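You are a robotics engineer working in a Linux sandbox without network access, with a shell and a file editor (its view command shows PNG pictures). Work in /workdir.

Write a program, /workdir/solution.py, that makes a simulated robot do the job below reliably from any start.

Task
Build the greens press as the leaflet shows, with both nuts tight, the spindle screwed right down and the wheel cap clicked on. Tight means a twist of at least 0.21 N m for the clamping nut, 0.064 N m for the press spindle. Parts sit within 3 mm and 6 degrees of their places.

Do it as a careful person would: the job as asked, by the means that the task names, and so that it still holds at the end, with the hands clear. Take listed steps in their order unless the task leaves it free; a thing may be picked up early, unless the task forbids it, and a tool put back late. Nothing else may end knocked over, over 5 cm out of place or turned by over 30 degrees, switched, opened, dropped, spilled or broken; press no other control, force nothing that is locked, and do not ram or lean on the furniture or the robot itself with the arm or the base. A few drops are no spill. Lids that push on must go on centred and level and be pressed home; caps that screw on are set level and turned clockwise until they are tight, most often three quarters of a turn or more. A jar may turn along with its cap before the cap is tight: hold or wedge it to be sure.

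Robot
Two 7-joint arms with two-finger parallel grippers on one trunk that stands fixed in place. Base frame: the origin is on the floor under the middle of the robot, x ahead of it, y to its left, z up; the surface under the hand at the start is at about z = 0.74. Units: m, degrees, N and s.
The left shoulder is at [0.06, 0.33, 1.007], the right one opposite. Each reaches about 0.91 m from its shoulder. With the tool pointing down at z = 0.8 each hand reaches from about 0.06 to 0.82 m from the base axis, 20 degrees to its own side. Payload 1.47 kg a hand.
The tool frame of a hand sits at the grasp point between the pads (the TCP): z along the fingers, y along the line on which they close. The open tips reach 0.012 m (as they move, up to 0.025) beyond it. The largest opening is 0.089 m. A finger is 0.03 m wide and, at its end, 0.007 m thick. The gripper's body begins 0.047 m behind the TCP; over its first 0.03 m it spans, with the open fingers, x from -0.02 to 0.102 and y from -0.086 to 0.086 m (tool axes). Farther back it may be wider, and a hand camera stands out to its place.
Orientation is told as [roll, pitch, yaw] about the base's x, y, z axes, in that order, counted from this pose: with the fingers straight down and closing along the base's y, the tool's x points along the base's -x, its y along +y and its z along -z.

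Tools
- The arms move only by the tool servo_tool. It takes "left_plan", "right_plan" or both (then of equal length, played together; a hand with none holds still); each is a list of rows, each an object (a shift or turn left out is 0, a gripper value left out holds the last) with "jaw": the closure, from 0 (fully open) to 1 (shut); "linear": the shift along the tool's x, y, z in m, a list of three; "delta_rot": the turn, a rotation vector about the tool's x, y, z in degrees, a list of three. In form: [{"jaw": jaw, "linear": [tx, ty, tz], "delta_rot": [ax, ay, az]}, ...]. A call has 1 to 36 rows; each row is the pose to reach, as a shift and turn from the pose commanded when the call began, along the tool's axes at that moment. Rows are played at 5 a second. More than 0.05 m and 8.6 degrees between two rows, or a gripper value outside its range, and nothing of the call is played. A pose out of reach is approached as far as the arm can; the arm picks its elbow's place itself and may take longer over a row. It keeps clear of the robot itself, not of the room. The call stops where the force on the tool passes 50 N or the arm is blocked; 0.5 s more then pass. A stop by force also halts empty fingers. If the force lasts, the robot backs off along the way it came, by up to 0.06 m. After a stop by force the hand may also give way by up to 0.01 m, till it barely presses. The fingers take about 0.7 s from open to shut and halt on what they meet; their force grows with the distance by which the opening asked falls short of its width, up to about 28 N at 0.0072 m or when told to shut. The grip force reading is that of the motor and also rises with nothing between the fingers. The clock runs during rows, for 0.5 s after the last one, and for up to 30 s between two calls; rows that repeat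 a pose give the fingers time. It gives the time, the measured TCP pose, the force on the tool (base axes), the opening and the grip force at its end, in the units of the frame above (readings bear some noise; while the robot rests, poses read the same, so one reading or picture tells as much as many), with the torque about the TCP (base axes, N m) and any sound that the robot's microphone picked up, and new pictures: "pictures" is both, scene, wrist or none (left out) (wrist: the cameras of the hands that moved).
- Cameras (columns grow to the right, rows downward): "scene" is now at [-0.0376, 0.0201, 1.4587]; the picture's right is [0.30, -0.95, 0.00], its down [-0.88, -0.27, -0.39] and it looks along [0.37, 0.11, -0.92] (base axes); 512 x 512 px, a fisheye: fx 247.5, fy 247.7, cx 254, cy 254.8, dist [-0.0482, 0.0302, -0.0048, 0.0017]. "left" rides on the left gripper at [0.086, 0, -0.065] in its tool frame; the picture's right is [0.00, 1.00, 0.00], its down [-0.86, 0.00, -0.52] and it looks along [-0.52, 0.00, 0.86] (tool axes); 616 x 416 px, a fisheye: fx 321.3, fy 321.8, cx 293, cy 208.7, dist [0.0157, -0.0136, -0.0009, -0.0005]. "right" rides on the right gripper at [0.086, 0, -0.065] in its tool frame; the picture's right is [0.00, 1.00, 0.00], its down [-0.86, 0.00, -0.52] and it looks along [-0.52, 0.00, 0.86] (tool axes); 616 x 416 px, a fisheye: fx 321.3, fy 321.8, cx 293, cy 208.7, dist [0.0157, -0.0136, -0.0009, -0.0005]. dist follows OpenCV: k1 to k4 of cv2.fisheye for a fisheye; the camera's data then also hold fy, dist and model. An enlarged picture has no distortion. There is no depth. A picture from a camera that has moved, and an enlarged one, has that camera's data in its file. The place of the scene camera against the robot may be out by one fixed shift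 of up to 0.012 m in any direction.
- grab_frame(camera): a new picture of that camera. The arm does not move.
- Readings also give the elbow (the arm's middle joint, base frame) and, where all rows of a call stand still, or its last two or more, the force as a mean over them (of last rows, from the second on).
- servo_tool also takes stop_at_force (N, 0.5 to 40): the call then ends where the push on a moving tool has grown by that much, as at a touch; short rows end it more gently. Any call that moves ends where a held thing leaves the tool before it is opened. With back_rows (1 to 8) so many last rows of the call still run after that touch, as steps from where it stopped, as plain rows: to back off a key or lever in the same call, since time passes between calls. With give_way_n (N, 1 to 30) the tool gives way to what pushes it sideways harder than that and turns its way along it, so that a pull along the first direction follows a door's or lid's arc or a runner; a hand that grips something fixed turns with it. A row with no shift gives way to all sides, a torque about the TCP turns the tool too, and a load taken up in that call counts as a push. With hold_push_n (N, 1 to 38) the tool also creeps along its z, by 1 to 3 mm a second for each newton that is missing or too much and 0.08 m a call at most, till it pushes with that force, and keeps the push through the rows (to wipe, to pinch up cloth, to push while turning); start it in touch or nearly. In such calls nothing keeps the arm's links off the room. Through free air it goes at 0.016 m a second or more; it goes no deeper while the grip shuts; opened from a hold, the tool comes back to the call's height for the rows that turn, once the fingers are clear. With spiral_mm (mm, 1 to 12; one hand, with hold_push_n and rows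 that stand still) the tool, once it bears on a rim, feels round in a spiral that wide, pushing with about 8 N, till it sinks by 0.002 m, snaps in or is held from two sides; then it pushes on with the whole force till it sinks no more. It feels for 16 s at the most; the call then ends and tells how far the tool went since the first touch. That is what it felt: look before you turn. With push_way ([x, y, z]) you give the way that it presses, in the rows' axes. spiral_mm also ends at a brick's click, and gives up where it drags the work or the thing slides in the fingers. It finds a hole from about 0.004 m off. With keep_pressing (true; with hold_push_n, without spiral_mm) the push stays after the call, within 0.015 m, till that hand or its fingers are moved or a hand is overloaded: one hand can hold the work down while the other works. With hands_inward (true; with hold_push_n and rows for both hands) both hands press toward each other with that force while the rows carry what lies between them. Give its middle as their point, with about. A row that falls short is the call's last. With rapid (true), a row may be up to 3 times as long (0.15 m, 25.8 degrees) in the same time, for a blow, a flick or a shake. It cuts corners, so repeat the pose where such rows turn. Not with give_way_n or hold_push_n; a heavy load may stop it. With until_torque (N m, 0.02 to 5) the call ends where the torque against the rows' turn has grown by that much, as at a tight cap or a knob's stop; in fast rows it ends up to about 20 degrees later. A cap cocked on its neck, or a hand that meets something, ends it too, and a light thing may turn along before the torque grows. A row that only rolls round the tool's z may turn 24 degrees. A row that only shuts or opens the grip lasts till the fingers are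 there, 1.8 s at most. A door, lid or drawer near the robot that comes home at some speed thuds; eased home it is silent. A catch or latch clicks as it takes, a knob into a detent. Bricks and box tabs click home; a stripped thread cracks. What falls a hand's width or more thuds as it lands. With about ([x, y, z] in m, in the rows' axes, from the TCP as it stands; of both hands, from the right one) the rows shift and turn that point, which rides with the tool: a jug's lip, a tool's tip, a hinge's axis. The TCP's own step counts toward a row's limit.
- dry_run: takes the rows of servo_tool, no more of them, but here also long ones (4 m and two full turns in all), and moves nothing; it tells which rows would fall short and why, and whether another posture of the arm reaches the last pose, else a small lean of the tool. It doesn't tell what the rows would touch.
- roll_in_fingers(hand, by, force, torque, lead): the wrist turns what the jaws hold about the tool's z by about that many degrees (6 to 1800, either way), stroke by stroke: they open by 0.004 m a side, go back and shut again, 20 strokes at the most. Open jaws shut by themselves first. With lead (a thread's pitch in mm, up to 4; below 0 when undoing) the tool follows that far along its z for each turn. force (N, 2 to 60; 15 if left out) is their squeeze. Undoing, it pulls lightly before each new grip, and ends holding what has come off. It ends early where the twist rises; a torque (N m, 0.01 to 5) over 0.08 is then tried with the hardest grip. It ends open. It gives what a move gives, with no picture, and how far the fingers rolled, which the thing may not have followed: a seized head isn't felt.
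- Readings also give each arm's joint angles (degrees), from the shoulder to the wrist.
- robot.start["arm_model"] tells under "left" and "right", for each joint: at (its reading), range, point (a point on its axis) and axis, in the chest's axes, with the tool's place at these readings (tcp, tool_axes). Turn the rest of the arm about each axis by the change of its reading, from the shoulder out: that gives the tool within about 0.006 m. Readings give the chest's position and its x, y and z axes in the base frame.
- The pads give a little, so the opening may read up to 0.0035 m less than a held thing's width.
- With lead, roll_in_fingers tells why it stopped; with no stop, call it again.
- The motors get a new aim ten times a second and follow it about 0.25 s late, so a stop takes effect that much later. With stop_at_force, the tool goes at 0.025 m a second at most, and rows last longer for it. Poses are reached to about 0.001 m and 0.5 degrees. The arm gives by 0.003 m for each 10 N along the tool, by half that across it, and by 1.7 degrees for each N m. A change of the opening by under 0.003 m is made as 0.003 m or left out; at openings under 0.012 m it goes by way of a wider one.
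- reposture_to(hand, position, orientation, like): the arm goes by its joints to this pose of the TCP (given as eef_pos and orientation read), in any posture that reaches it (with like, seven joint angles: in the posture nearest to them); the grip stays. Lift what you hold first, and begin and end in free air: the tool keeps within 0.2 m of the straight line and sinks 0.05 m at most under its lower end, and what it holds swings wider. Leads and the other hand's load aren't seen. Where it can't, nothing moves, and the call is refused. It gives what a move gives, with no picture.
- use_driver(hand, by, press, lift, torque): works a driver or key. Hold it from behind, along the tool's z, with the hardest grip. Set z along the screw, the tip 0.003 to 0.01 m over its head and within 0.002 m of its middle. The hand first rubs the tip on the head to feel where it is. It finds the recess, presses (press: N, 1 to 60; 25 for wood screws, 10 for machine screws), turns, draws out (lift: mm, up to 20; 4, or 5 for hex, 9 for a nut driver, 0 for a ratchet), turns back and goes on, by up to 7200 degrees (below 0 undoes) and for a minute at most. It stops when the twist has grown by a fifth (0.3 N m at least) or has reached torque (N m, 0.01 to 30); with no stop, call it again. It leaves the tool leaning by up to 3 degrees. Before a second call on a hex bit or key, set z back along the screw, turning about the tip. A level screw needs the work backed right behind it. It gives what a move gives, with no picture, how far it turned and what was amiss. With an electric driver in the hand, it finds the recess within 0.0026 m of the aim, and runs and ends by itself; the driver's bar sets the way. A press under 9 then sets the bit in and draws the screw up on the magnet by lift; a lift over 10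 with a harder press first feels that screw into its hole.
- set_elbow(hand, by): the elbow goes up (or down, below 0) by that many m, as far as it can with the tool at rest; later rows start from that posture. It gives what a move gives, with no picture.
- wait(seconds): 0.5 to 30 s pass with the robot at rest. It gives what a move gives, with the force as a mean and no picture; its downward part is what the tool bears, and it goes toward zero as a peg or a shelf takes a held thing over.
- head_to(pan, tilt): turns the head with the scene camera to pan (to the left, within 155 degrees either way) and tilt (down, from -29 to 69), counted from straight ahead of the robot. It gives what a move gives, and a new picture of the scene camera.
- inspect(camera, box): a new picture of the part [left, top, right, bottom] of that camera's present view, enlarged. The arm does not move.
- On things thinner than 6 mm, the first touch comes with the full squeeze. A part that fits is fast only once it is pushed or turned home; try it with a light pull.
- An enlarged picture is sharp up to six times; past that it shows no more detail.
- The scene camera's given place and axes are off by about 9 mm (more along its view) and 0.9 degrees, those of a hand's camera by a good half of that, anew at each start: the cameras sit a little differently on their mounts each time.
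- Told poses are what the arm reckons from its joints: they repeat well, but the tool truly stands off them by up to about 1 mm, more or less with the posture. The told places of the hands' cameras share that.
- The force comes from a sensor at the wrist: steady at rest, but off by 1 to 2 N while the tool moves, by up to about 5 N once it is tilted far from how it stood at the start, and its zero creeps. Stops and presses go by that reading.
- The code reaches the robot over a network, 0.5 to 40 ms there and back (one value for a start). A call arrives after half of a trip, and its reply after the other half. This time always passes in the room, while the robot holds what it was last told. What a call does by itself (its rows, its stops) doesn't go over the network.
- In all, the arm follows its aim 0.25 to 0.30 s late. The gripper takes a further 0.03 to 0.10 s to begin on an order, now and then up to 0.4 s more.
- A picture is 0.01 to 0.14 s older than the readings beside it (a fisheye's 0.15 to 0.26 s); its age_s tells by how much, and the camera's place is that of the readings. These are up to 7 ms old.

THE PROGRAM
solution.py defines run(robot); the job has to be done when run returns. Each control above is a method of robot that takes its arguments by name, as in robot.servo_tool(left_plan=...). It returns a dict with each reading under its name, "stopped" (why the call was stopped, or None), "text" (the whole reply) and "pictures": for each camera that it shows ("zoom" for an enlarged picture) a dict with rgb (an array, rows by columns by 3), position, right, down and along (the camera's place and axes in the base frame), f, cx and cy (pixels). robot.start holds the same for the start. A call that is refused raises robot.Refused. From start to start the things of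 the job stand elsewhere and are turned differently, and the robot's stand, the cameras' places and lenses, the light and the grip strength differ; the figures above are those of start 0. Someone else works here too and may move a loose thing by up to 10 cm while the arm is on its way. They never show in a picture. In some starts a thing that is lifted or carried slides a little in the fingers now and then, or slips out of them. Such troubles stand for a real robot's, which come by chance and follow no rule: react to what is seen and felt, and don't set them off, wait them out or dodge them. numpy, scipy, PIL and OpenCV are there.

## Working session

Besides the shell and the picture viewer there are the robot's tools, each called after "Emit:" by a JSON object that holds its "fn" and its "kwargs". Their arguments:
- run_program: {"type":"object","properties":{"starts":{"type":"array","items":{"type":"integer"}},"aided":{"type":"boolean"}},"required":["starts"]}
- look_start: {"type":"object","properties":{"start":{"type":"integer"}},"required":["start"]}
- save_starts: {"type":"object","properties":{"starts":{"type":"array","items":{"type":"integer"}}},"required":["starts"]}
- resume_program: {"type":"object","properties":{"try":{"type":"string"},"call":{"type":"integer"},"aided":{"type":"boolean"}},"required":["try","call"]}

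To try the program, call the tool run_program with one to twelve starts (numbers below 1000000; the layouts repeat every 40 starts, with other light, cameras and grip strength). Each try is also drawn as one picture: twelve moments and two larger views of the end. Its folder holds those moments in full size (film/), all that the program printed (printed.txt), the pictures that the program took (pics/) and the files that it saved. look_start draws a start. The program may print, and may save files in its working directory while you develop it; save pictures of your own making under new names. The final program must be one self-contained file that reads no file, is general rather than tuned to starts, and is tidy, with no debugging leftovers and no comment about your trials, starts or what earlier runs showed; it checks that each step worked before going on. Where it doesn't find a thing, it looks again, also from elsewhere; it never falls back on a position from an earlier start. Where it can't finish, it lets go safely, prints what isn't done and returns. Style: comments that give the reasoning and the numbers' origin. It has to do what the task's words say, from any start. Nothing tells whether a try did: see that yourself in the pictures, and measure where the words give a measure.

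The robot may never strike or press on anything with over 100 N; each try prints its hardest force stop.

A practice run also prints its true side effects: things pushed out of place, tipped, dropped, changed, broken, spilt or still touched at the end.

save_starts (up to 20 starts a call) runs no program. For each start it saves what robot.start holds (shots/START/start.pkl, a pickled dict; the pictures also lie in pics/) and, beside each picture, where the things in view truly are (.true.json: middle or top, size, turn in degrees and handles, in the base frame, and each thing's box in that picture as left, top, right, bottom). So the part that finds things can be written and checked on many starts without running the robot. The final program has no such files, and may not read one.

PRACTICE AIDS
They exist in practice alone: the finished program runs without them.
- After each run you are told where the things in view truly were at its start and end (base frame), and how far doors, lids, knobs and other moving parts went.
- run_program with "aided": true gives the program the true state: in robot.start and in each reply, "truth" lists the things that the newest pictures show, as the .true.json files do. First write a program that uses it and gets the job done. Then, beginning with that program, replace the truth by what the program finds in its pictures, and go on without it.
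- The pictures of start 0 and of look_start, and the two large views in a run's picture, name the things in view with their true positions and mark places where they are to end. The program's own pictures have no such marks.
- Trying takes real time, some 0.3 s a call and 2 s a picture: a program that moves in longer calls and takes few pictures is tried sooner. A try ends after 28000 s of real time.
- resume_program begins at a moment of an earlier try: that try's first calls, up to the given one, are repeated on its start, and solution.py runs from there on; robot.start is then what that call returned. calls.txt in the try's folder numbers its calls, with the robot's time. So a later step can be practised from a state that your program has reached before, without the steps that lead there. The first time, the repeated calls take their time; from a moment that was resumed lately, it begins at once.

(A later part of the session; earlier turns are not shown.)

Emit:
{"fn": "run_program", "kwargs": {"starts": [120,162,127,124,125,128,129,130,131,132,133,134]}}

```text
start 120: the program ran to its end; ended at 452 s after 190 calls; force stops 0; side effects: none; picture: runs/037_start120/film.png
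truly, at the start (base frame, m): press stand middle [0.522, 0.129, 0.83], turned -89.0 degrees; drip dish middle [0.534, 0.387, 0.754], turned -93.0 degrees; cross trivet middle [0.377, 0.611, 0.746], turned -143.0 degrees; strainer cup middle [0.351, 0.409, 0.77], turned 3.0 degrees; press plate middle [0.535, -0.085, 0.777], turned -90.0 degrees; long sleeve middle [0.671, 0.544, 0.803], turned -100.0 degrees; cross beam middle [0.301, 0.194, 0.746], turned -87.0 degrees; short spacer middle [0.509, -0.302, 0.748], turned -29.0 degrees; thick washer middle [0.322, -0.235, 0.744], turned 175.0 degrees; long sleeve middle [0.662, 0.488, 0.803], turned -100.0 degrees; cross beam middle [0.385, 0.185, 0.746], turned -89.0 degrees; short spacer middle [0.403, -0.224, 0.748], turned -129.0 degrees; thick washer middle [0.344, -0.302, 0.744], turned 20.0 degrees; square bush middle [0.272, 0.026, 0.753], turned 69.0 degrees; hand wheel middle [0.394, -0.107, 0.749], turned 25.0 degrees; clamping nut middle [0.495, -0.234, 0.748], turned -36.0 degrees
truly, at the end (base frame, m): press stand middle [0.522, 0.129, 0.83], turned -89.0 degrees; drip dish middle [0.534, 0.387, 0.754], turned -93.0 degrees; cross trivet middle [0.377, 0.611, 0.746], turned -143.0 degrees; strainer cup middle [0.351, 0.409, 0.77], turned 3.0 degrees; press plate middle [0.535, -0.085, 0.777], turned -90.0 degrees; long sleeve middle [0.671, 0.544, 0.803], turned -100.0 degrees; cross beam middle [0.301, 0.194, 0.746], turned -87.0 degrees; short spacer middle [0.509, -0.302, 0.748], turned -29.0 degrees; thick washer middle [0.322, -0.235, 0.744], turned 175.0 degrees; long sleeve middle [0.662, 0.488, 0.803], turned -100.0 degrees; cross beam middle [0.385, 0.185, 0.746], turned -89.0 degrees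; short spacer middle [0.403, -0.224, 0.748], turned -129.0 degrees; thick washer middle [0.344, -0.302, 0.744], turned 20.0 degrees; square bush middle [0.272, 0.026, 0.753], turned 69.0 degrees; hand wheel middle [0.394, -0.107, 0.749], turned 25.0 degrees; clamping nut middle [0.495, -0.234, 0.748], turned -36.0 degrees
TROUBLE the press spindle isn't where it was
STAGED
calls 190 t934 jmax [114.  83. 102. 143. 168. 102. 168.]

start 162: the program ran to its end; ended at 1087 s after 399 calls; force stops 0; side effects: none; picture: runs/037_start162/film.png
truly, at the start (base frame, m): press stand middle [0.625, 0.146, 0.83], turned -91.0 degrees; drip dish middle [0.662, 0.408, 0.754], turned -89.0 degrees; cross trivet middle [0.552, 0.617, 0.746], turned -94.0 degrees; strainer cup middle [0.428, 0.391, 0.77], turned -80.0 degrees; press plate middle [0.673, -0.07, 0.777], turned 85.0 degrees; long sleeve middle [0.719, 0.591, 0.803], turned -61.0 degrees; cross beam middle [0.374, 0.152, 0.746], turned -91.0 degrees; short spacer middle [0.466, -0.233, 0.748], turned 82.0 degrees; thick washer middle [0.805, -0.097, 0.744], turned 50.0 degrees; long sleeve middle [0.747, 0.542, 0.803], turned -61.0 degrees; cross beam middle [0.454, 0.161, 0.746], turned 80.0 degrees; short spacer middle [0.337, -0.251, 0.748], turned 135.0 degrees; thick washer middle [0.384, -0.262, 0.744], turned 106.0 degrees; square bush middle [0.468, -0.297, 0.753], turned 166.0 degrees; hand wheel middle [0.423, -0.048, 0.749], turned -87.0 degrees; clamping nut middle [0.474, -0.182, 0.748], turned 88.0 degrees
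truly, at the end (base frame, m): press stand middle [0.625, 0.146, 0.83], turned -91.0 degrees; drip dish middle [0.662, 0.408, 0.754], turned -89.0 degrees; cross trivet middle [0.552, 0.617, 0.746], turned -94.0 degrees; strainer cup middle [0.428, 0.391, 0.77], turned -80.0 degrees; press plate middle [0.673, -0.07, 0.777], turned 85.0 degrees; long sleeve middle [0.719, 0.591, 0.803], turned -61.0 degrees; cross beam middle [0.374, 0.152, 0.746], turned -91.0 degrees; short spacer middle [0.466, -0.233, 0.748], turned 82.0 degrees; thick washer middle [0.805, -0.097, 0.744], turned 50.0 degrees; long sleeve middle [0.747, 0.542, 0.803], turned -61.0 degrees; cross beam middle [0.454, 0.161, 0.746], turned 80.0 degrees; short spacer middle [0.337, -0.251, 0.748], turned 135.0 degrees; thick washer middle [0.384, -0.262, 0.744], turned 106.0 degrees; square bush middle [0.468, -0.297, 0.753], turned 166.0 degrees; hand wheel middle [0.423, -0.048, 0.749], turned -87.0 degrees; clamping nut middle [0.474, -0.182, 0.748], turned 88.0 degrees
TROUBLE the press spindle isn't where it was put
TROUBLE the press spindle isn't where it was put
TROUBLE the press spindle isn't where it was
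TROUBLE the press spindle isn't where it was
TROUBLE no hand can take the press spindle to its place
TROUBLE the press spindle isn't where it was
TROUBLE it went wrong too often
Traceback (most recent call last):
  File "solution.py", line 1783, in run
    else: _run(robot)
          ~~~~^^^^^^^
  File "solution.py", line 1795, in _run
    w=Press(robot); w.insist(w.take_stock); w.insist(stage,w); say('STAGED')
                                            ~~~~~~~~^^^^^^^^^
  File "solution.py", line 1616, in insist
    raise Trouble("it went wrong too often")
<run_path>.Trouble: it went wrong too often

calls 399 t1634 jmax [170.  69. 166. 148.  58. 107. 154.]

start 127: the program did not end by itself; ended at 82 s after 43 calls; force stops 0; side effects: none; picture: runs/037_start127/film.png
truly, at the start (base frame, m): press stand middle [0.678, 0.089, 0.83], turned -95.0 degrees; drip dish middle [0.692, 0.325, 0.754], turned -93.0 degrees; cross trivet middle [0.58, 0.538, 0.746], turned 66.0 degrees; strainer cup middle [0.511, 0.333, 0.77], turned -92.0 degrees; press plate middle [0.705, -0.136, 0.777], turned -85.0 degrees; long sleeve middle [0.785, 0.517, 0.803], turned -65.0 degrees; cross beam middle [0.447, 0.12, 0.746], turned -86.0 degrees; short spacer middle [0.479, -0.257, 0.748], turned -101.0 degrees; thick washer middle [0.717, -0.249, 0.744], turned 88.0 degrees; long sleeve middle [0.808, 0.466, 0.803], turned -65.0 degrees; cross beam middle [0.53, 0.108, 0.746], turned -92.0 degrees; short spacer middle [0.892, -0.162, 0.748], turned -172.0 degrees; thick washer middle [0.662, -0.284, 0.744], turned 180.0 degrees; square bush middle [0.52, -0.209, 0.753], turned -178.0 degrees; hand wheel middle [0.555, -0.117, 0.749], turned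 -85.0 degrees; clamping nut middle [0.616, -0.246, 0.748], turned 89.0 degrees
truly, at the end (base frame, m): press stand middle [0.678, 0.089, 0.83], turned -95.0 degrees; drip dish middle [0.692, 0.325, 0.754], turned -93.0 degrees; cross trivet middle [0.58, 0.538, 0.746], turned 66.0 degrees; strainer cup middle [0.511, 0.333, 0.77], turned -92.0 degrees; press plate middle [0.705, -0.136, 0.777], turned -85.0 degrees; long sleeve middle [0.785, 0.517, 0.803], turned -65.0 degrees; cross beam middle [0.447, 0.12, 0.746], turned -86.0 degrees; short spacer middle [0.479, -0.257, 0.748], turned -101.0 degrees; thick washer middle [0.717, -0.249, 0.744], turned 88.0 degrees; long sleeve middle [0.808, 0.466, 0.803], turned -65.0 degrees; cross beam middle [0.53, 0.108, 0.746], turned -92.0 degrees; short spacer middle [0.892, -0.162, 0.748], turned -172.0 degrees; thick washer middle [0.662, -0.284, 0.744], turned 180.0 degrees; square bush middle [0.52, -0.209, 0.753], turned -178.0 degrees; hand wheel middle [0.555, -0.117, 0.749], turned -85.0 degrees; clamping nut middle [0.616, -0.246, 0.748], turned 89.0 degrees

start 124: the program did not end by itself; ended at 80 s after 44 calls; force stops 0; side effects: none; picture: runs/037_start124/film.png
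truly, at the start (base frame, m): press stand middle [0.56, 0.189, 0.83], turned -90.0 degrees; drip dish middle [0.601, 0.442, 0.754], turned -98.0 degrees; cross trivet middle [0.502, 0.681, 0.746], turned 97.0 degrees; strainer cup middle [0.41, 0.478, 0.77], turned -80.0 degrees; press plate middle [0.585, -0.035, 0.777], turned -90.0 degrees; long sleeve middle [0.666, 0.65, 0.803], turned -94.0 degrees; cross beam middle [0.341, 0.173, 0.746], turned -95.0 degrees; short spacer middle [0.491, -0.262, 0.748], turned -18.0 degrees; thick washer middle [0.378, -0.217, 0.744], turned -89.0 degrees; long sleeve middle [0.662, 0.594, 0.803], turned -94.0 degrees; cross beam middle [0.424, 0.215, 0.746], turned -93.0 degrees; short spacer middle [0.352, -0.081, 0.748], turned -117.0 degrees; thick washer middle [0.443, -0.124, 0.744], turned -93.0 degrees; square bush middle [0.685, -0.099, 0.753], turned 81.0 degrees; hand wheel middle [0.437, -0.024, 0.749], turned -92.0 degrees; clamping nut middle [0.483, -0.178, 0.748], turned -12.0 degrees
truly, at the end (base frame, m): press stand middle [0.56, 0.189, 0.83], turned -90.0 degrees; drip dish middle [0.601, 0.442, 0.754], turned -98.0 degrees; cross trivet middle [0.502, 0.681, 0.746], turned 97.0 degrees; strainer cup middle [0.41, 0.478, 0.77], turned -80.0 degrees; press plate middle [0.585, -0.035, 0.777], turned -90.0 degrees; long sleeve middle [0.666, 0.65, 0.803], turned -94.0 degrees; cross beam middle [0.341, 0.173, 0.746], turned -95.0 degrees; short spacer middle [0.491, -0.262, 0.748], turned -18.0 degrees; thick washer middle [0.378, -0.217, 0.744], turned -89.0 degrees; long sleeve middle [0.662, 0.594, 0.803], turned -94.0 degrees; cross beam middle [0.424, 0.215, 0.746], turned -93.0 degrees; short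 spacer middle [0.352, -0.081, 0.748], turned -117.0 degrees; thick washer middle [0.443, -0.124, 0.744], turned -93.0 degrees; square bush middle [0.685, -0.099, 0.753], turned 81.0 degrees; hand wheel middle [0.437, -0.024, 0.749], turned -92.0 degrees; clamping nut middle [0.483, -0.178, 0.748], turned -12.0 degrees

start 125: the program ran to its end; ended at 271 s after 126 calls; force stops 0; side effects: none; picture: runs/037_start125/film.png
truly, at the start (base frame, m): press stand middle [0.627, 0.242, 0.83], turned -91.0 degrees; drip dish middle [0.632, 0.483, 0.754], turned -89.0 degrees; cross trivet middle [0.504, 0.69, 0.746], turned 104.0 degrees; strainer cup middle [0.454, 0.464, 0.77], turned -87.0 degrees; press plate middle [0.635, 0.015, 0.777], turned -90.0 degrees; long sleeve middle [0.707, 0.68, 0.803], turned -85.0 degrees; cross beam middle [0.391, 0.223, 0.746], turned -97.0 degrees; short spacer middle [0.745, -0.133, 0.748], turned 160.0 degrees; thick washer middle [0.373, -0.057, 0.744], turned 18.0 degrees; long sleeve middle [0.712, 0.624, 0.803], turned -85.0 degrees; cross beam middle [0.481, 0.22, 0.746], turned -98.0 degrees; short spacer middle [0.352, 0.066, 0.748], turned 121.0 degrees; thick washer middle [0.391, -0.184, 0.744], turned 42.0 degrees; square bush middle [0.446, -0.148, 0.753], turned 4.0 degrees; hand wheel middle [0.507, -0.016, 0.749], turned 91.0 degrees; clamping nut middle [0.599, -0.101, 0.748], turned 38.0 degrees
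truly, at the end (base frame, m): press stand middle [0.627, 0.242, 0.83], turned -91.0 degrees; drip dish middle [0.632, 0.483, 0.754], turned -89.0 degrees; cross trivet middle [0.504, 0.69, 0.746], turned 104.0 degrees; strainer cup middle [0.454, 0.464, 0.77], turned -87.0 degrees; press plate middle [0.635, 0.015, 0.777], turned -90.0 degrees; long sleeve middle [0.707, 0.68, 0.803], turned -85.0 degrees; cross beam middle [0.391, 0.223, 0.746], turned -97.0 degrees; short spacer middle [0.745, -0.133, 0.748], turned 160.0 degrees; thick washer middle [0.373, -0.057, 0.744], turned 18.0 degrees; long sleeve middle [0.712, 0.624, 0.803], turned -85.0 degrees; cross beam middle [0.481, 0.22, 0.746], turned -98.0 degrees; short spacer middle [0.352, 0.066, 0.748], turned 121.0 degrees; thick washer middle [0.391, -0.184, 0.744], turned 42.0 degrees; square bush middle [0.446, -0.148, 0.753], turned 4.0 degrees; hand wheel middle [0.507, -0.016, 0.749], turned 91.0 degrees; clamping nut middle [0.599, -0.101, 0.748], turned 38.0 degrees
STAGED
calls 126 t727 jmax [ 94.  65.  73. 156.  42.  98. 154.]

start 128: the program did not end by itself; ended at 79 s after 43 calls; force stops 0; side effects: none; picture: runs/037_start128/film.png
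truly, at the start (base frame, m): press stand middle [0.595, 0.257, 0.83], turned -89.0 degrees; drip dish middle [0.63, 0.48, 0.754], turned -90.0 degrees; cross trivet middle [0.453, 0.698, 0.746], turned -22.0 degrees; strainer cup middle [0.462, 0.498, 0.77], turned -81.0 degrees; press plate middle [0.625, 0.018, 0.777], turned -89.0 degrees; long sleeve middle [0.687, 0.662, 0.803], turned -72.0 degrees; cross beam middle [0.408, 0.249, 0.746], turned -87.0 degrees; short spacer middle [0.354, 0.178, 0.748], turned -176.0 degrees; thick washer middle [0.396, -0.148, 0.744], turned -128.0 degrees; long sleeve middle [0.705, 0.609, 0.803], turned -72.0 degrees; cross beam middle [0.47, 0.24, 0.746], turned -90.0 degrees; short spacer middle [0.456, -0.126, 0.748], turned 156.0 degrees; thick washer middle [0.407, -0.209, 0.744], turned 26.0 degrees; square bush middle [0.474, -0.21, 0.753], turned -101.0 degrees; hand wheel middle [0.488, 0.037, 0.749], turned -89.0 degrees; clamping nut middle [0.441, -0.073, 0.748], turned 171.0 degrees
truly, at the end (base frame, m): press stand middle [0.595, 0.257, 0.83], turned -89.0 degrees; drip dish middle [0.63, 0.48, 0.754], turned -90.0 degrees; cross trivet middle [0.453, 0.698, 0.746], turned -22.0 degrees; strainer cup middle [0.462, 0.498, 0.77], turned -81.0 degrees; press plate middle [0.625, 0.018, 0.777], turned -89.0 degrees; long sleeve middle [0.687, 0.662, 0.803], turned -72.0 degrees; cross beam middle [0.408, 0.249, 0.746], turned -87.0 degrees; short spacer middle [0.354, 0.178, 0.748], turned -176.0 degrees; thick washer middle [0.396, -0.148, 0.744], turned -128.0 degrees; long sleeve middle [0.705, 0.609, 0.803], turned -72.0 degrees; cross beam middle [0.47, 0.24, 0.746], turned -90.0 degrees; short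 spacer middle [0.456, -0.126, 0.748], turned 156.0 degrees; thick washer middle [0.407, -0.209, 0.744], turned 26.0 degrees; square bush middle [0.474, -0.21, 0.753], turned -101.0 degrees; hand wheel middle [0.488, 0.037, 0.749], turned -89.0 degrees; clamping nut middle [0.441, -0.073, 0.748], turned 171.0 degrees

start 129: the program ran to its end; ended at 213 s after 109 calls; force stops 0; side effects: none; picture: runs/037_start129/film.png
truly, at the start (base frame, m): press stand middle [0.61, 0.193, 0.83], turned -94.0 degrees; drip dish middle [0.633, 0.431, 0.754], turned -93.0 degrees; cross trivet middle [0.562, 0.671, 0.746], turned -28.0 degrees; strainer cup middle [0.418, 0.441, 0.77], turned -93.0 degrees; press plate middle [0.656, -0.043, 0.777], turned -88.0 degrees; long sleeve middle [0.805, 0.511, 0.803], turned -112.0 degrees; cross beam middle [0.382, 0.217, 0.746], turned -96.0 degrees; short spacer middle [0.613, -0.273, 0.748], turned 30.0 degrees; thick washer middle [0.403, -0.121, 0.744], turned 154.0 degrees; long sleeve middle [0.784, 0.459, 0.803], turned -112.0 degrees; cross beam middle [0.46, 0.173, 0.746], turned -89.0 degrees; short spacer middle [0.845, -0.19, 0.748], turned -37.0 degrees; thick washer middle [0.393, -0.261, 0.744], turned -70.0 degrees; square bush middle [0.37, 0.03, 0.753], turned -5.0 degrees; hand wheel middle [0.512, -0.039, 0.749], turned -86.0 degrees; clamping nut middle [0.507, -0.153, 0.748], turned -115.0 degrees
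truly, at the end (base frame, m): press stand middle [0.61, 0.193, 0.83], turned -94.0 degrees; drip dish middle [0.633, 0.431, 0.754], turned -93.0 degrees; cross trivet middle [0.562, 0.671, 0.746], turned -28.0 degrees; strainer cup middle [0.418, 0.441, 0.77], turned -93.0 degrees; press plate middle [0.656, -0.043, 0.777], turned -88.0 degrees; long sleeve middle [0.805, 0.511, 0.803], turned -112.0 degrees; cross beam middle [0.382, 0.217, 0.746], turned -96.0 degrees; short spacer middle [0.613, -0.273, 0.748], turned 30.0 degrees; thick washer middle [0.403, -0.121, 0.744], turned 154.0 degrees; long sleeve middle [0.784, 0.459, 0.803], turned -112.0 degrees; cross beam middle [0.46, 0.173, 0.746], turned -89.0 degrees; short spacer middle [0.845, -0.19, 0.748], turned -37.0 degrees; thick washer middle [0.393, -0.261, 0.744], turned -70.0 degrees; square bush middle [0.37, 0.03, 0.753], turned -5.0 degrees; hand wheel middle [0.512, -0.039, 0.749], turned -86.0 degrees; clamping nut middle [0.507, -0.153, 0.748], turned -115.0 degrees
STAGED
calls 109 t678 jmax [ 91.  63.  63. 138.  39. 102. 152.]

start 130: the program ran to its end; ended at 226 s after 108 calls; force stops 0; side effects: none; picture: runs/037_start130/film.png
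truly, at the start (base frame, m): press stand middle [0.671, 0.127, 0.83], turned -93.0 degrees; drip dish middle [0.763, 0.395, 0.754], turned -76.0 degrees; cross trivet middle [0.625, 0.572, 0.746], turned -51.0 degrees; strainer cup middle [0.504, 0.385, 0.77], turned -80.0 degrees; press plate middle [0.685, -0.085, 0.777], turned -90.0 degrees; long sleeve middle [0.771, 0.588, 0.803], turned -93.0 degrees; cross beam middle [0.453, 0.142, 0.746], turned 88.0 degrees; short spacer middle [0.66, -0.25, 0.748], turned -104.0 degrees; thick washer middle [0.455, -0.301, 0.744], turned -31.0 degrees; long sleeve middle [0.768, 0.532, 0.803], turned -93.0 degrees; cross beam middle [0.517, 0.141, 0.746], turned -92.0 degrees; short spacer middle [0.616, -0.29, 0.748], turned 63.0 degrees; thick washer middle [0.597, -0.195, 0.744], turned -91.0 degrees; square bush middle [0.798, -0.239, 0.753], turned -178.0 degrees; hand wheel middle [0.548, -0.108, 0.749], turned -89.0 degrees; clamping nut middle [0.539, -0.212, 0.748], turned -170.0 degrees
truly, at the end (base frame, m): press stand middle [0.671, 0.127, 0.83], turned -93.0 degrees; drip dish middle [0.763, 0.395, 0.754], turned -76.0 degrees; cross trivet middle [0.625, 0.572, 0.746], turned -51.0 degrees; strainer cup middle [0.504, 0.385, 0.77], turned -80.0 degrees; press plate middle [0.685, -0.085, 0.777], turned -90.0 degrees; long sleeve middle [0.771, 0.588, 0.803], turned -93.0 degrees; cross beam middle [0.453, 0.142, 0.746], turned 88.0 degrees; short spacer middle [0.66, -0.25, 0.748], turned -104.0 degrees; thick washer middle [0.455, -0.301, 0.744], turned -31.0 degrees; long sleeve middle [0.768, 0.532, 0.803], turned -93.0 degrees; cross beam middle [0.517, 0.141, 0.746], turned -92.0 degrees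; short spacer middle [0.616, -0.29, 0.748], turned 63.0 degrees; thick washer middle [0.597, -0.195, 0.744], turned -91.0 degrees; square bush middle [0.798, -0.239, 0.753], turned -178.0 degrees; hand wheel middle [0.548, -0.108, 0.749], turned -89.0 degrees; clamping nut middle [0.539, -0.212, 0.748], turned -170.0 degrees
STAGED
calls 108 t696 jmax [ 80.  74.  53. 137.  65. 106. 153.]

start 131: the program ran to its end; ended at 217 s after 109 calls; force stops 0; side effects: none; picture: runs/037_start131/film.png
truly, at the start (base frame, m): press stand middle [0.63, 0.14, 0.83], turned -92.0 degrees; drip dish middle [0.632, 0.379, 0.754], turned -93.0 degrees; cross trivet middle [0.475, 0.608, 0.746], turned 111.0 degrees; strainer cup middle [0.426, 0.354, 0.77], turned -96.0 degrees; press plate middle [0.64, -0.086, 0.777], turned -84.0 degrees; long sleeve middle [0.668, 0.556, 0.803], turned -78.0 degrees; cross beam middle [0.401, 0.124, 0.746], turned -91.0 degrees; short spacer middle [0.482, -0.253, 0.748], turned -54.0 degrees; thick washer middle [0.433, -0.242, 0.744], turned 123.0 degrees; long sleeve middle [0.679, 0.501, 0.803], turned -78.0 degrees; cross beam middle [0.47, 0.139, 0.746], turned -90.0 degrees; short spacer middle [0.467, -0.336, 0.748], turned -137.0 degrees; thick washer middle [0.671, -0.193, 0.744], turned 113.0 degrees; square bush middle [0.77, -0.177, 0.753], turned -102.0 degrees; hand wheel middle [0.495, -0.068, 0.749], turned -90.0 degrees; clamping nut middle [0.502, -0.175, 0.748], turned -8.0 degrees
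truly, at the end (base frame, m): press stand middle [0.63, 0.14, 0.83], turned -92.0 degrees; drip dish middle [0.632, 0.379, 0.754], turned -93.0 degrees; cross trivet middle [0.475, 0.608, 0.746], turned 111.0 degrees; strainer cup middle [0.426, 0.354, 0.77], turned -96.0 degrees; press plate middle [0.64, -0.086, 0.777], turned -84.0 degrees; long sleeve middle [0.668, 0.556, 0.803], turned -78.0 degrees; cross beam middle [0.401, 0.124, 0.746], turned -91.0 degrees; short spacer middle [0.482, -0.253, 0.748], turned -54.0 degrees; thick washer middle [0.433, -0.242, 0.744], turned 123.0 degrees; long sleeve middle [0.679, 0.501, 0.803], turned -78.0 degrees; cross beam middle [0.47, 0.139, 0.746], turned -90.0 degrees; short spacer middle [0.467, -0.336, 0.748], turned -137.0 degrees; thick washer middle [0.671, -0.193, 0.744], turned 113.0 degrees; square bush middle [0.77, -0.177, 0.753], turned -102.0 degrees; hand wheel middle [0.495, -0.068, 0.749], turned -90.0 degrees; clamping nut middle [0.502, -0.175, 0.748], turned -8.0 degrees
STAGED
calls 109 t696 jmax [ 85.  63.  50. 138.  38. 106. 152.]

start 132: the program did not end by itself; ended at 82 s after 45 calls; force stops 0; side effects: none; picture: runs/037_start132/film.png
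truly, at the start (base frame, m): press stand middle [0.68, 0.153, 0.83], turned -86.0 degrees; drip dish middle [0.658, 0.386, 0.754], turned -90.0 degrees; cross trivet middle [0.654, 0.583, 0.746], turned 131.0 degrees; strainer cup middle [0.475, 0.352, 0.77], turned -86.0 degrees; press plate middle [0.695, -0.079, 0.777], turned -94.0 degrees; long sleeve middle [0.802, 0.578, 0.803], turned -79.0 degrees; cross beam middle [0.45, 0.116, 0.746], turned -87.0 degrees; short spacer middle [0.406, -0.182, 0.748], turned 143.0 degrees; thick washer middle [0.49, -0.316, 0.744], turned 38.0 degrees; long sleeve middle [0.813, 0.523, 0.803], turned -79.0 degrees; cross beam middle [0.521, 0.128, 0.746], turned -89.0 degrees; short spacer middle [0.444, -0.321, 0.748], turned -1.0 degrees; thick washer middle [0.415, -0.239, 0.744], turned 43.0 degrees; square bush middle [0.483, -0.206, 0.753], turned -147.0 degrees; hand wheel middle [0.555, -0.084, 0.749], turned 92.0 degrees; clamping nut middle [0.643, -0.197, 0.748], turned -26.0 degrees
truly, at the end (base frame, m): press stand middle [0.68, 0.153, 0.83], turned -86.0 degrees; drip dish middle [0.658, 0.386, 0.754], turned -90.0 degrees; cross trivet middle [0.654, 0.583, 0.746], turned 131.0 degrees; strainer cup middle [0.475, 0.352, 0.77], turned -86.0 degrees; press plate middle [0.695, -0.079, 0.777], turned -94.0 degrees; long sleeve middle [0.802, 0.578, 0.803], turned -79.0 degrees; cross beam middle [0.45, 0.116, 0.746], turned -87.0 degrees; short spacer middle [0.406, -0.182, 0.748], turned 143.0 degrees; thick washer middle [0.49, -0.316, 0.744], turned 38.0 degrees; long sleeve middle [0.813, 0.523, 0.803], turned -79.0 degrees; cross beam middle [0.521, 0.128, 0.746], turned -89.0 degrees; short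 spacer middle [0.444, -0.321, 0.748], turned -1.0 degrees; thick washer middle [0.415, -0.239, 0.744], turned 43.0 degrees; square bush middle [0.483, -0.206, 0.753], turned -147.0 degrees; hand wheel middle [0.555, -0.084, 0.749], turned 92.0 degrees; clamping nut middle [0.643, -0.197, 0.748], turned -26.0 degrees

start 133: the program did not end by itself; ended at 81 s after 44 calls; force stops 0; side effects: none; picture: runs/037_start133/film.png
truly, at the start (base frame, m): press stand middle [0.592, 0.15, 0.83], turned -93.0 degrees; drip dish middle [0.604, 0.386, 0.754], turned -94.0 degrees; cross trivet middle [0.473, 0.578, 0.746], turned -80.0 degrees; strainer cup middle [0.415, 0.38, 0.77], turned -85.0 degrees; press plate middle [0.607, -0.067, 0.777], turned -89.0 degrees; long sleeve middle [0.634, 0.591, 0.803], turned -79.0 degrees; cross beam middle [0.332, 0.116, 0.746], turned -86.0 degrees; short spacer middle [0.329, -0.208, 0.748], turned 22.0 degrees; thick washer middle [0.329, -0.071, 0.744], turned -164.0 degrees; long sleeve middle [0.645, 0.536, 0.803], turned -79.0 degrees; cross beam middle [0.421, 0.163, 0.746], turned -97.0 degrees; short spacer middle [0.791, -0.312, 0.748], turned 174.0 degrees; thick washer middle [0.656, -0.18, 0.744], turned -67.0 degrees; square bush middle [0.545, -0.188, 0.753], turned -119.0 degrees; hand wheel middle [0.458, -0.058, 0.749], turned -173.0 degrees; clamping nut middle [0.474, -0.21, 0.748], turned -95.0 degrees
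truly, at the end (base frame, m): press stand middle [0.592, 0.15, 0.83], turned -93.0 degrees; drip dish middle [0.604, 0.386, 0.754], turned -94.0 degrees; cross trivet middle [0.473, 0.578, 0.746], turned -80.0 degrees; strainer cup middle [0.415, 0.38, 0.77], turned -85.0 degrees; press plate middle [0.607, -0.067, 0.777], turned -89.0 degrees; long sleeve middle [0.634, 0.591, 0.803], turned -79.0 degrees; cross beam middle [0.332, 0.116, 0.746], turned -86.0 degrees; short spacer middle [0.329, -0.208, 0.748], turned 22.0 degrees; thick washer middle [0.329, -0.071, 0.744], turned -164.0 degrees; long sleeve middle [0.645, 0.536, 0.803], turned -79.0 degrees; cross beam middle [0.421, 0.163, 0.746], turned -97.0 degrees; short spacer middle [0.791, -0.312, 0.748], turned 174.0 degrees; thick washer middle [0.656, -0.18, 0.744], turned -67.0 degrees; square bush middle [0.545, -0.188, 0.753], turned -119.0 degrees; hand wheel middle [0.458, -0.058, 0.749], turned -173.0 degrees; clamping nut middle [0.474, -0.21, 0.748], turned -95.0 degrees

start 134: the program did not end by itself; ended at 95 s after 49 calls; force stops 0; side effects: none; picture: runs/037_start134/film.png
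truly, at the start (base frame, m): press stand middle [0.645, 0.14, 0.83], turned -92.0 degrees; drip dish middle [0.64, 0.373, 0.754], turned -95.0 degrees; cross trivet middle [0.609, 0.608, 0.746], turned 80.0 degrees; strainer cup middle [0.422, 0.388, 0.77], turned -88.0 degrees; press plate middle [0.655, -0.11, 0.777], turned -154.0 degrees; long sleeve middle [0.767, 0.53, 0.803], turned -91.0 degrees; cross beam middle [0.388, 0.129, 0.746], turned -87.0 degrees; short spacer middle [0.368, -0.312, 0.748], turned -171.0 degrees; thick washer middle [0.488, -0.247, 0.744], turned 130.0 degrees; long sleeve middle [0.766, 0.474, 0.803], turned -91.0 degrees; cross beam middle [0.459, 0.17, 0.746], turned -92.0 degrees; short spacer middle [0.494, -0.312, 0.748], turned 50.0 degrees; thick washer middle [0.416, -0.253, 0.744], turned -145.0 degrees; square bush middle [0.835, -0.17, 0.753], turned 117.0 degrees; hand wheel middle [0.45, -0.085, 0.749], turned -98.0 degrees; clamping nut middle [0.513, -0.176, 0.748], turned -79.0 degrees
truly, at the end (base frame, m): press stand middle [0.645, 0.14, 0.83], turned -92.0 degrees; drip dish middle [0.64, 0.373, 0.754], turned -95.0 degrees; cross trivet middle [0.609, 0.608, 0.746], turned 80.0 degrees; strainer cup middle [0.422, 0.388, 0.77], turned -88.0 degrees; press plate middle [0.655, -0.11, 0.777], turned -154.0 degrees; long sleeve middle [0.767, 0.53, 0.803], turned -91.0 degrees; cross beam middle [0.388, 0.129, 0.746], turned -87.0 degrees; short spacer middle [0.368, -0.312, 0.748], turned -171.0 degrees; thick washer middle [0.488, -0.247, 0.744], turned 130.0 degrees; long sleeve middle [0.766, 0.474, 0.803], turned -91.0 degrees; cross beam middle [0.459, 0.17, 0.746], turned -92.0 degrees; short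 spacer middle [0.494, -0.312, 0.748], turned 50.0 degrees; thick washer middle [0.416, -0.253, 0.744], turned -145.0 degrees; square bush middle [0.835, -0.17, 0.753], turned 117.0 degrees; hand wheel middle [0.45, -0.085, 0.749], turned -98.0 degrees; clamping nut middle [0.513, -0.176, 0.748], turned -79.0 degrees
```

```bash
cd /workdir; ls; ls src dev; wc -l src/*; ls runs | tail -20; free -m; nproc
```

```text
__pycache__
dev
pics
runs
shots
solution.py
src
src_bak1
src_bak2
start0
dev:
base.py
cam.py
det.py
dims.py
ed.py
h_base.py
h_c2.py
h_cal.py
h_dims.py
h_job.py
h_sp.py
h_survey.py
h_t1.py
h_t2.py
mk.sh
ov.py
st.py
sv.py
tools.py

src:
p1_geom.py
p2_shapes.py
p3_vision.py
p4_find.py
p5_arm.py
p6_plan.py
p7_cell.py
p8_job.py
   75 src/p1_geom.py
  272 src/p2_shapes.py
  258 src/p3_vision.py
  127 src/p4_find.py
  265 src/p5_arm.py
   62 src/p6_plan.py
  367 src/p7_cell.py
  211 src/p8_job.py
 1637 total
034_start46
034_start83
035_start82
035_start83
036_start121
036_start122
036_start126
036_start143
037_start120
037_start124
037_start125
037_start127
037_start128
037_start129
037_start130
037_start131
037_start132
037_start133
037_start134
037_start162
               total        used        free      shared  buff/cache   available
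Mem:            3984         365        3462          13         380        3619
Swap:              0           0           0
2
```

```bash
cd /workdir; for s in 124 127 128; do echo == $s; ls runs/037_start$s; tail -5 runs/037_start$s/printed.txt; tail -5 runs/037_start$s/log.txt; tail -3 runs/037_start$s/calls.txt; done
```

```text
== 124
calls.txt
film
film.png
log.txt
pics
printed.txt
solution.py
survey0.pkl
  found drip dish (array([0.603, 0.442, 0.74 ]), 0, 0) 0.68 0.24 0.17
  found press plate (array([ 0.588, -0.035,  0.74 ]), 0, 0) 0.86 0.28 0.26
  found strainer cup (array([0.412, 0.479, 0.74 ]), 0, 0) 0.55 0.13
  found cross trivet (array([0.503, 0.682, 0.74 ]), 0, 7) 0.68 0.14 0.12
  found leaflet (array([0.728, 0.19 , 0.74 ]), 0, 0) 0.95
42 79.2 s servo_tool
43 80.2 s wait
44 80.2 s inspect
== 127
calls.txt
film
film.png
log.txt
pics
printed.txt
solution.py
survey0.pkl
  found drip dish (array([0.69 , 0.326, 0.74 ]), 0, 0) 0.57 0.21 0.15
  found press plate (array([ 0.705, -0.136,  0.74 ]), 0, 0) 0.84 0.24 0.21
  found strainer cup (array([0.51 , 0.333, 0.74 ]), 0, 0) 0.44 0.08 0.06
  found cross trivet (array([0.578, 0.539, 0.74 ]), 0, 66) 0.70 0.16 0.07
  found leaflet (array([0.853, 0.114, 0.74 ]), 0, -7) 0.54
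41 80.8 s servo_tool
42 81.8 s wait
43 81.8 s inspect
== 128
calls.txt
film
film.png
log.txt
pics
printed.txt
solution.py
survey0.pkl
  found leaflet (array([0.788, 0.342, 0.74 ]), 0, -10) 0.69
  found long sleeve (array([0.704, 0.611, 0.748]), 0, 0) 0.80 0.62 0.19
  found long sleeve (array([0.686, 0.664, 0.748]), 0, 0) 0.62 0.18 0.14
  found spindle block (array([ 0.675, -0.17 ,  0.74 ]), 0, 0) 0.88
  found square bush (array([ 0.475, -0.211,  0.74 ]), 0, 80) 0.98 0.13 0.11
41 78.0 s servo_tool
42 79.1 s wait
43 79.1 s inspect
```

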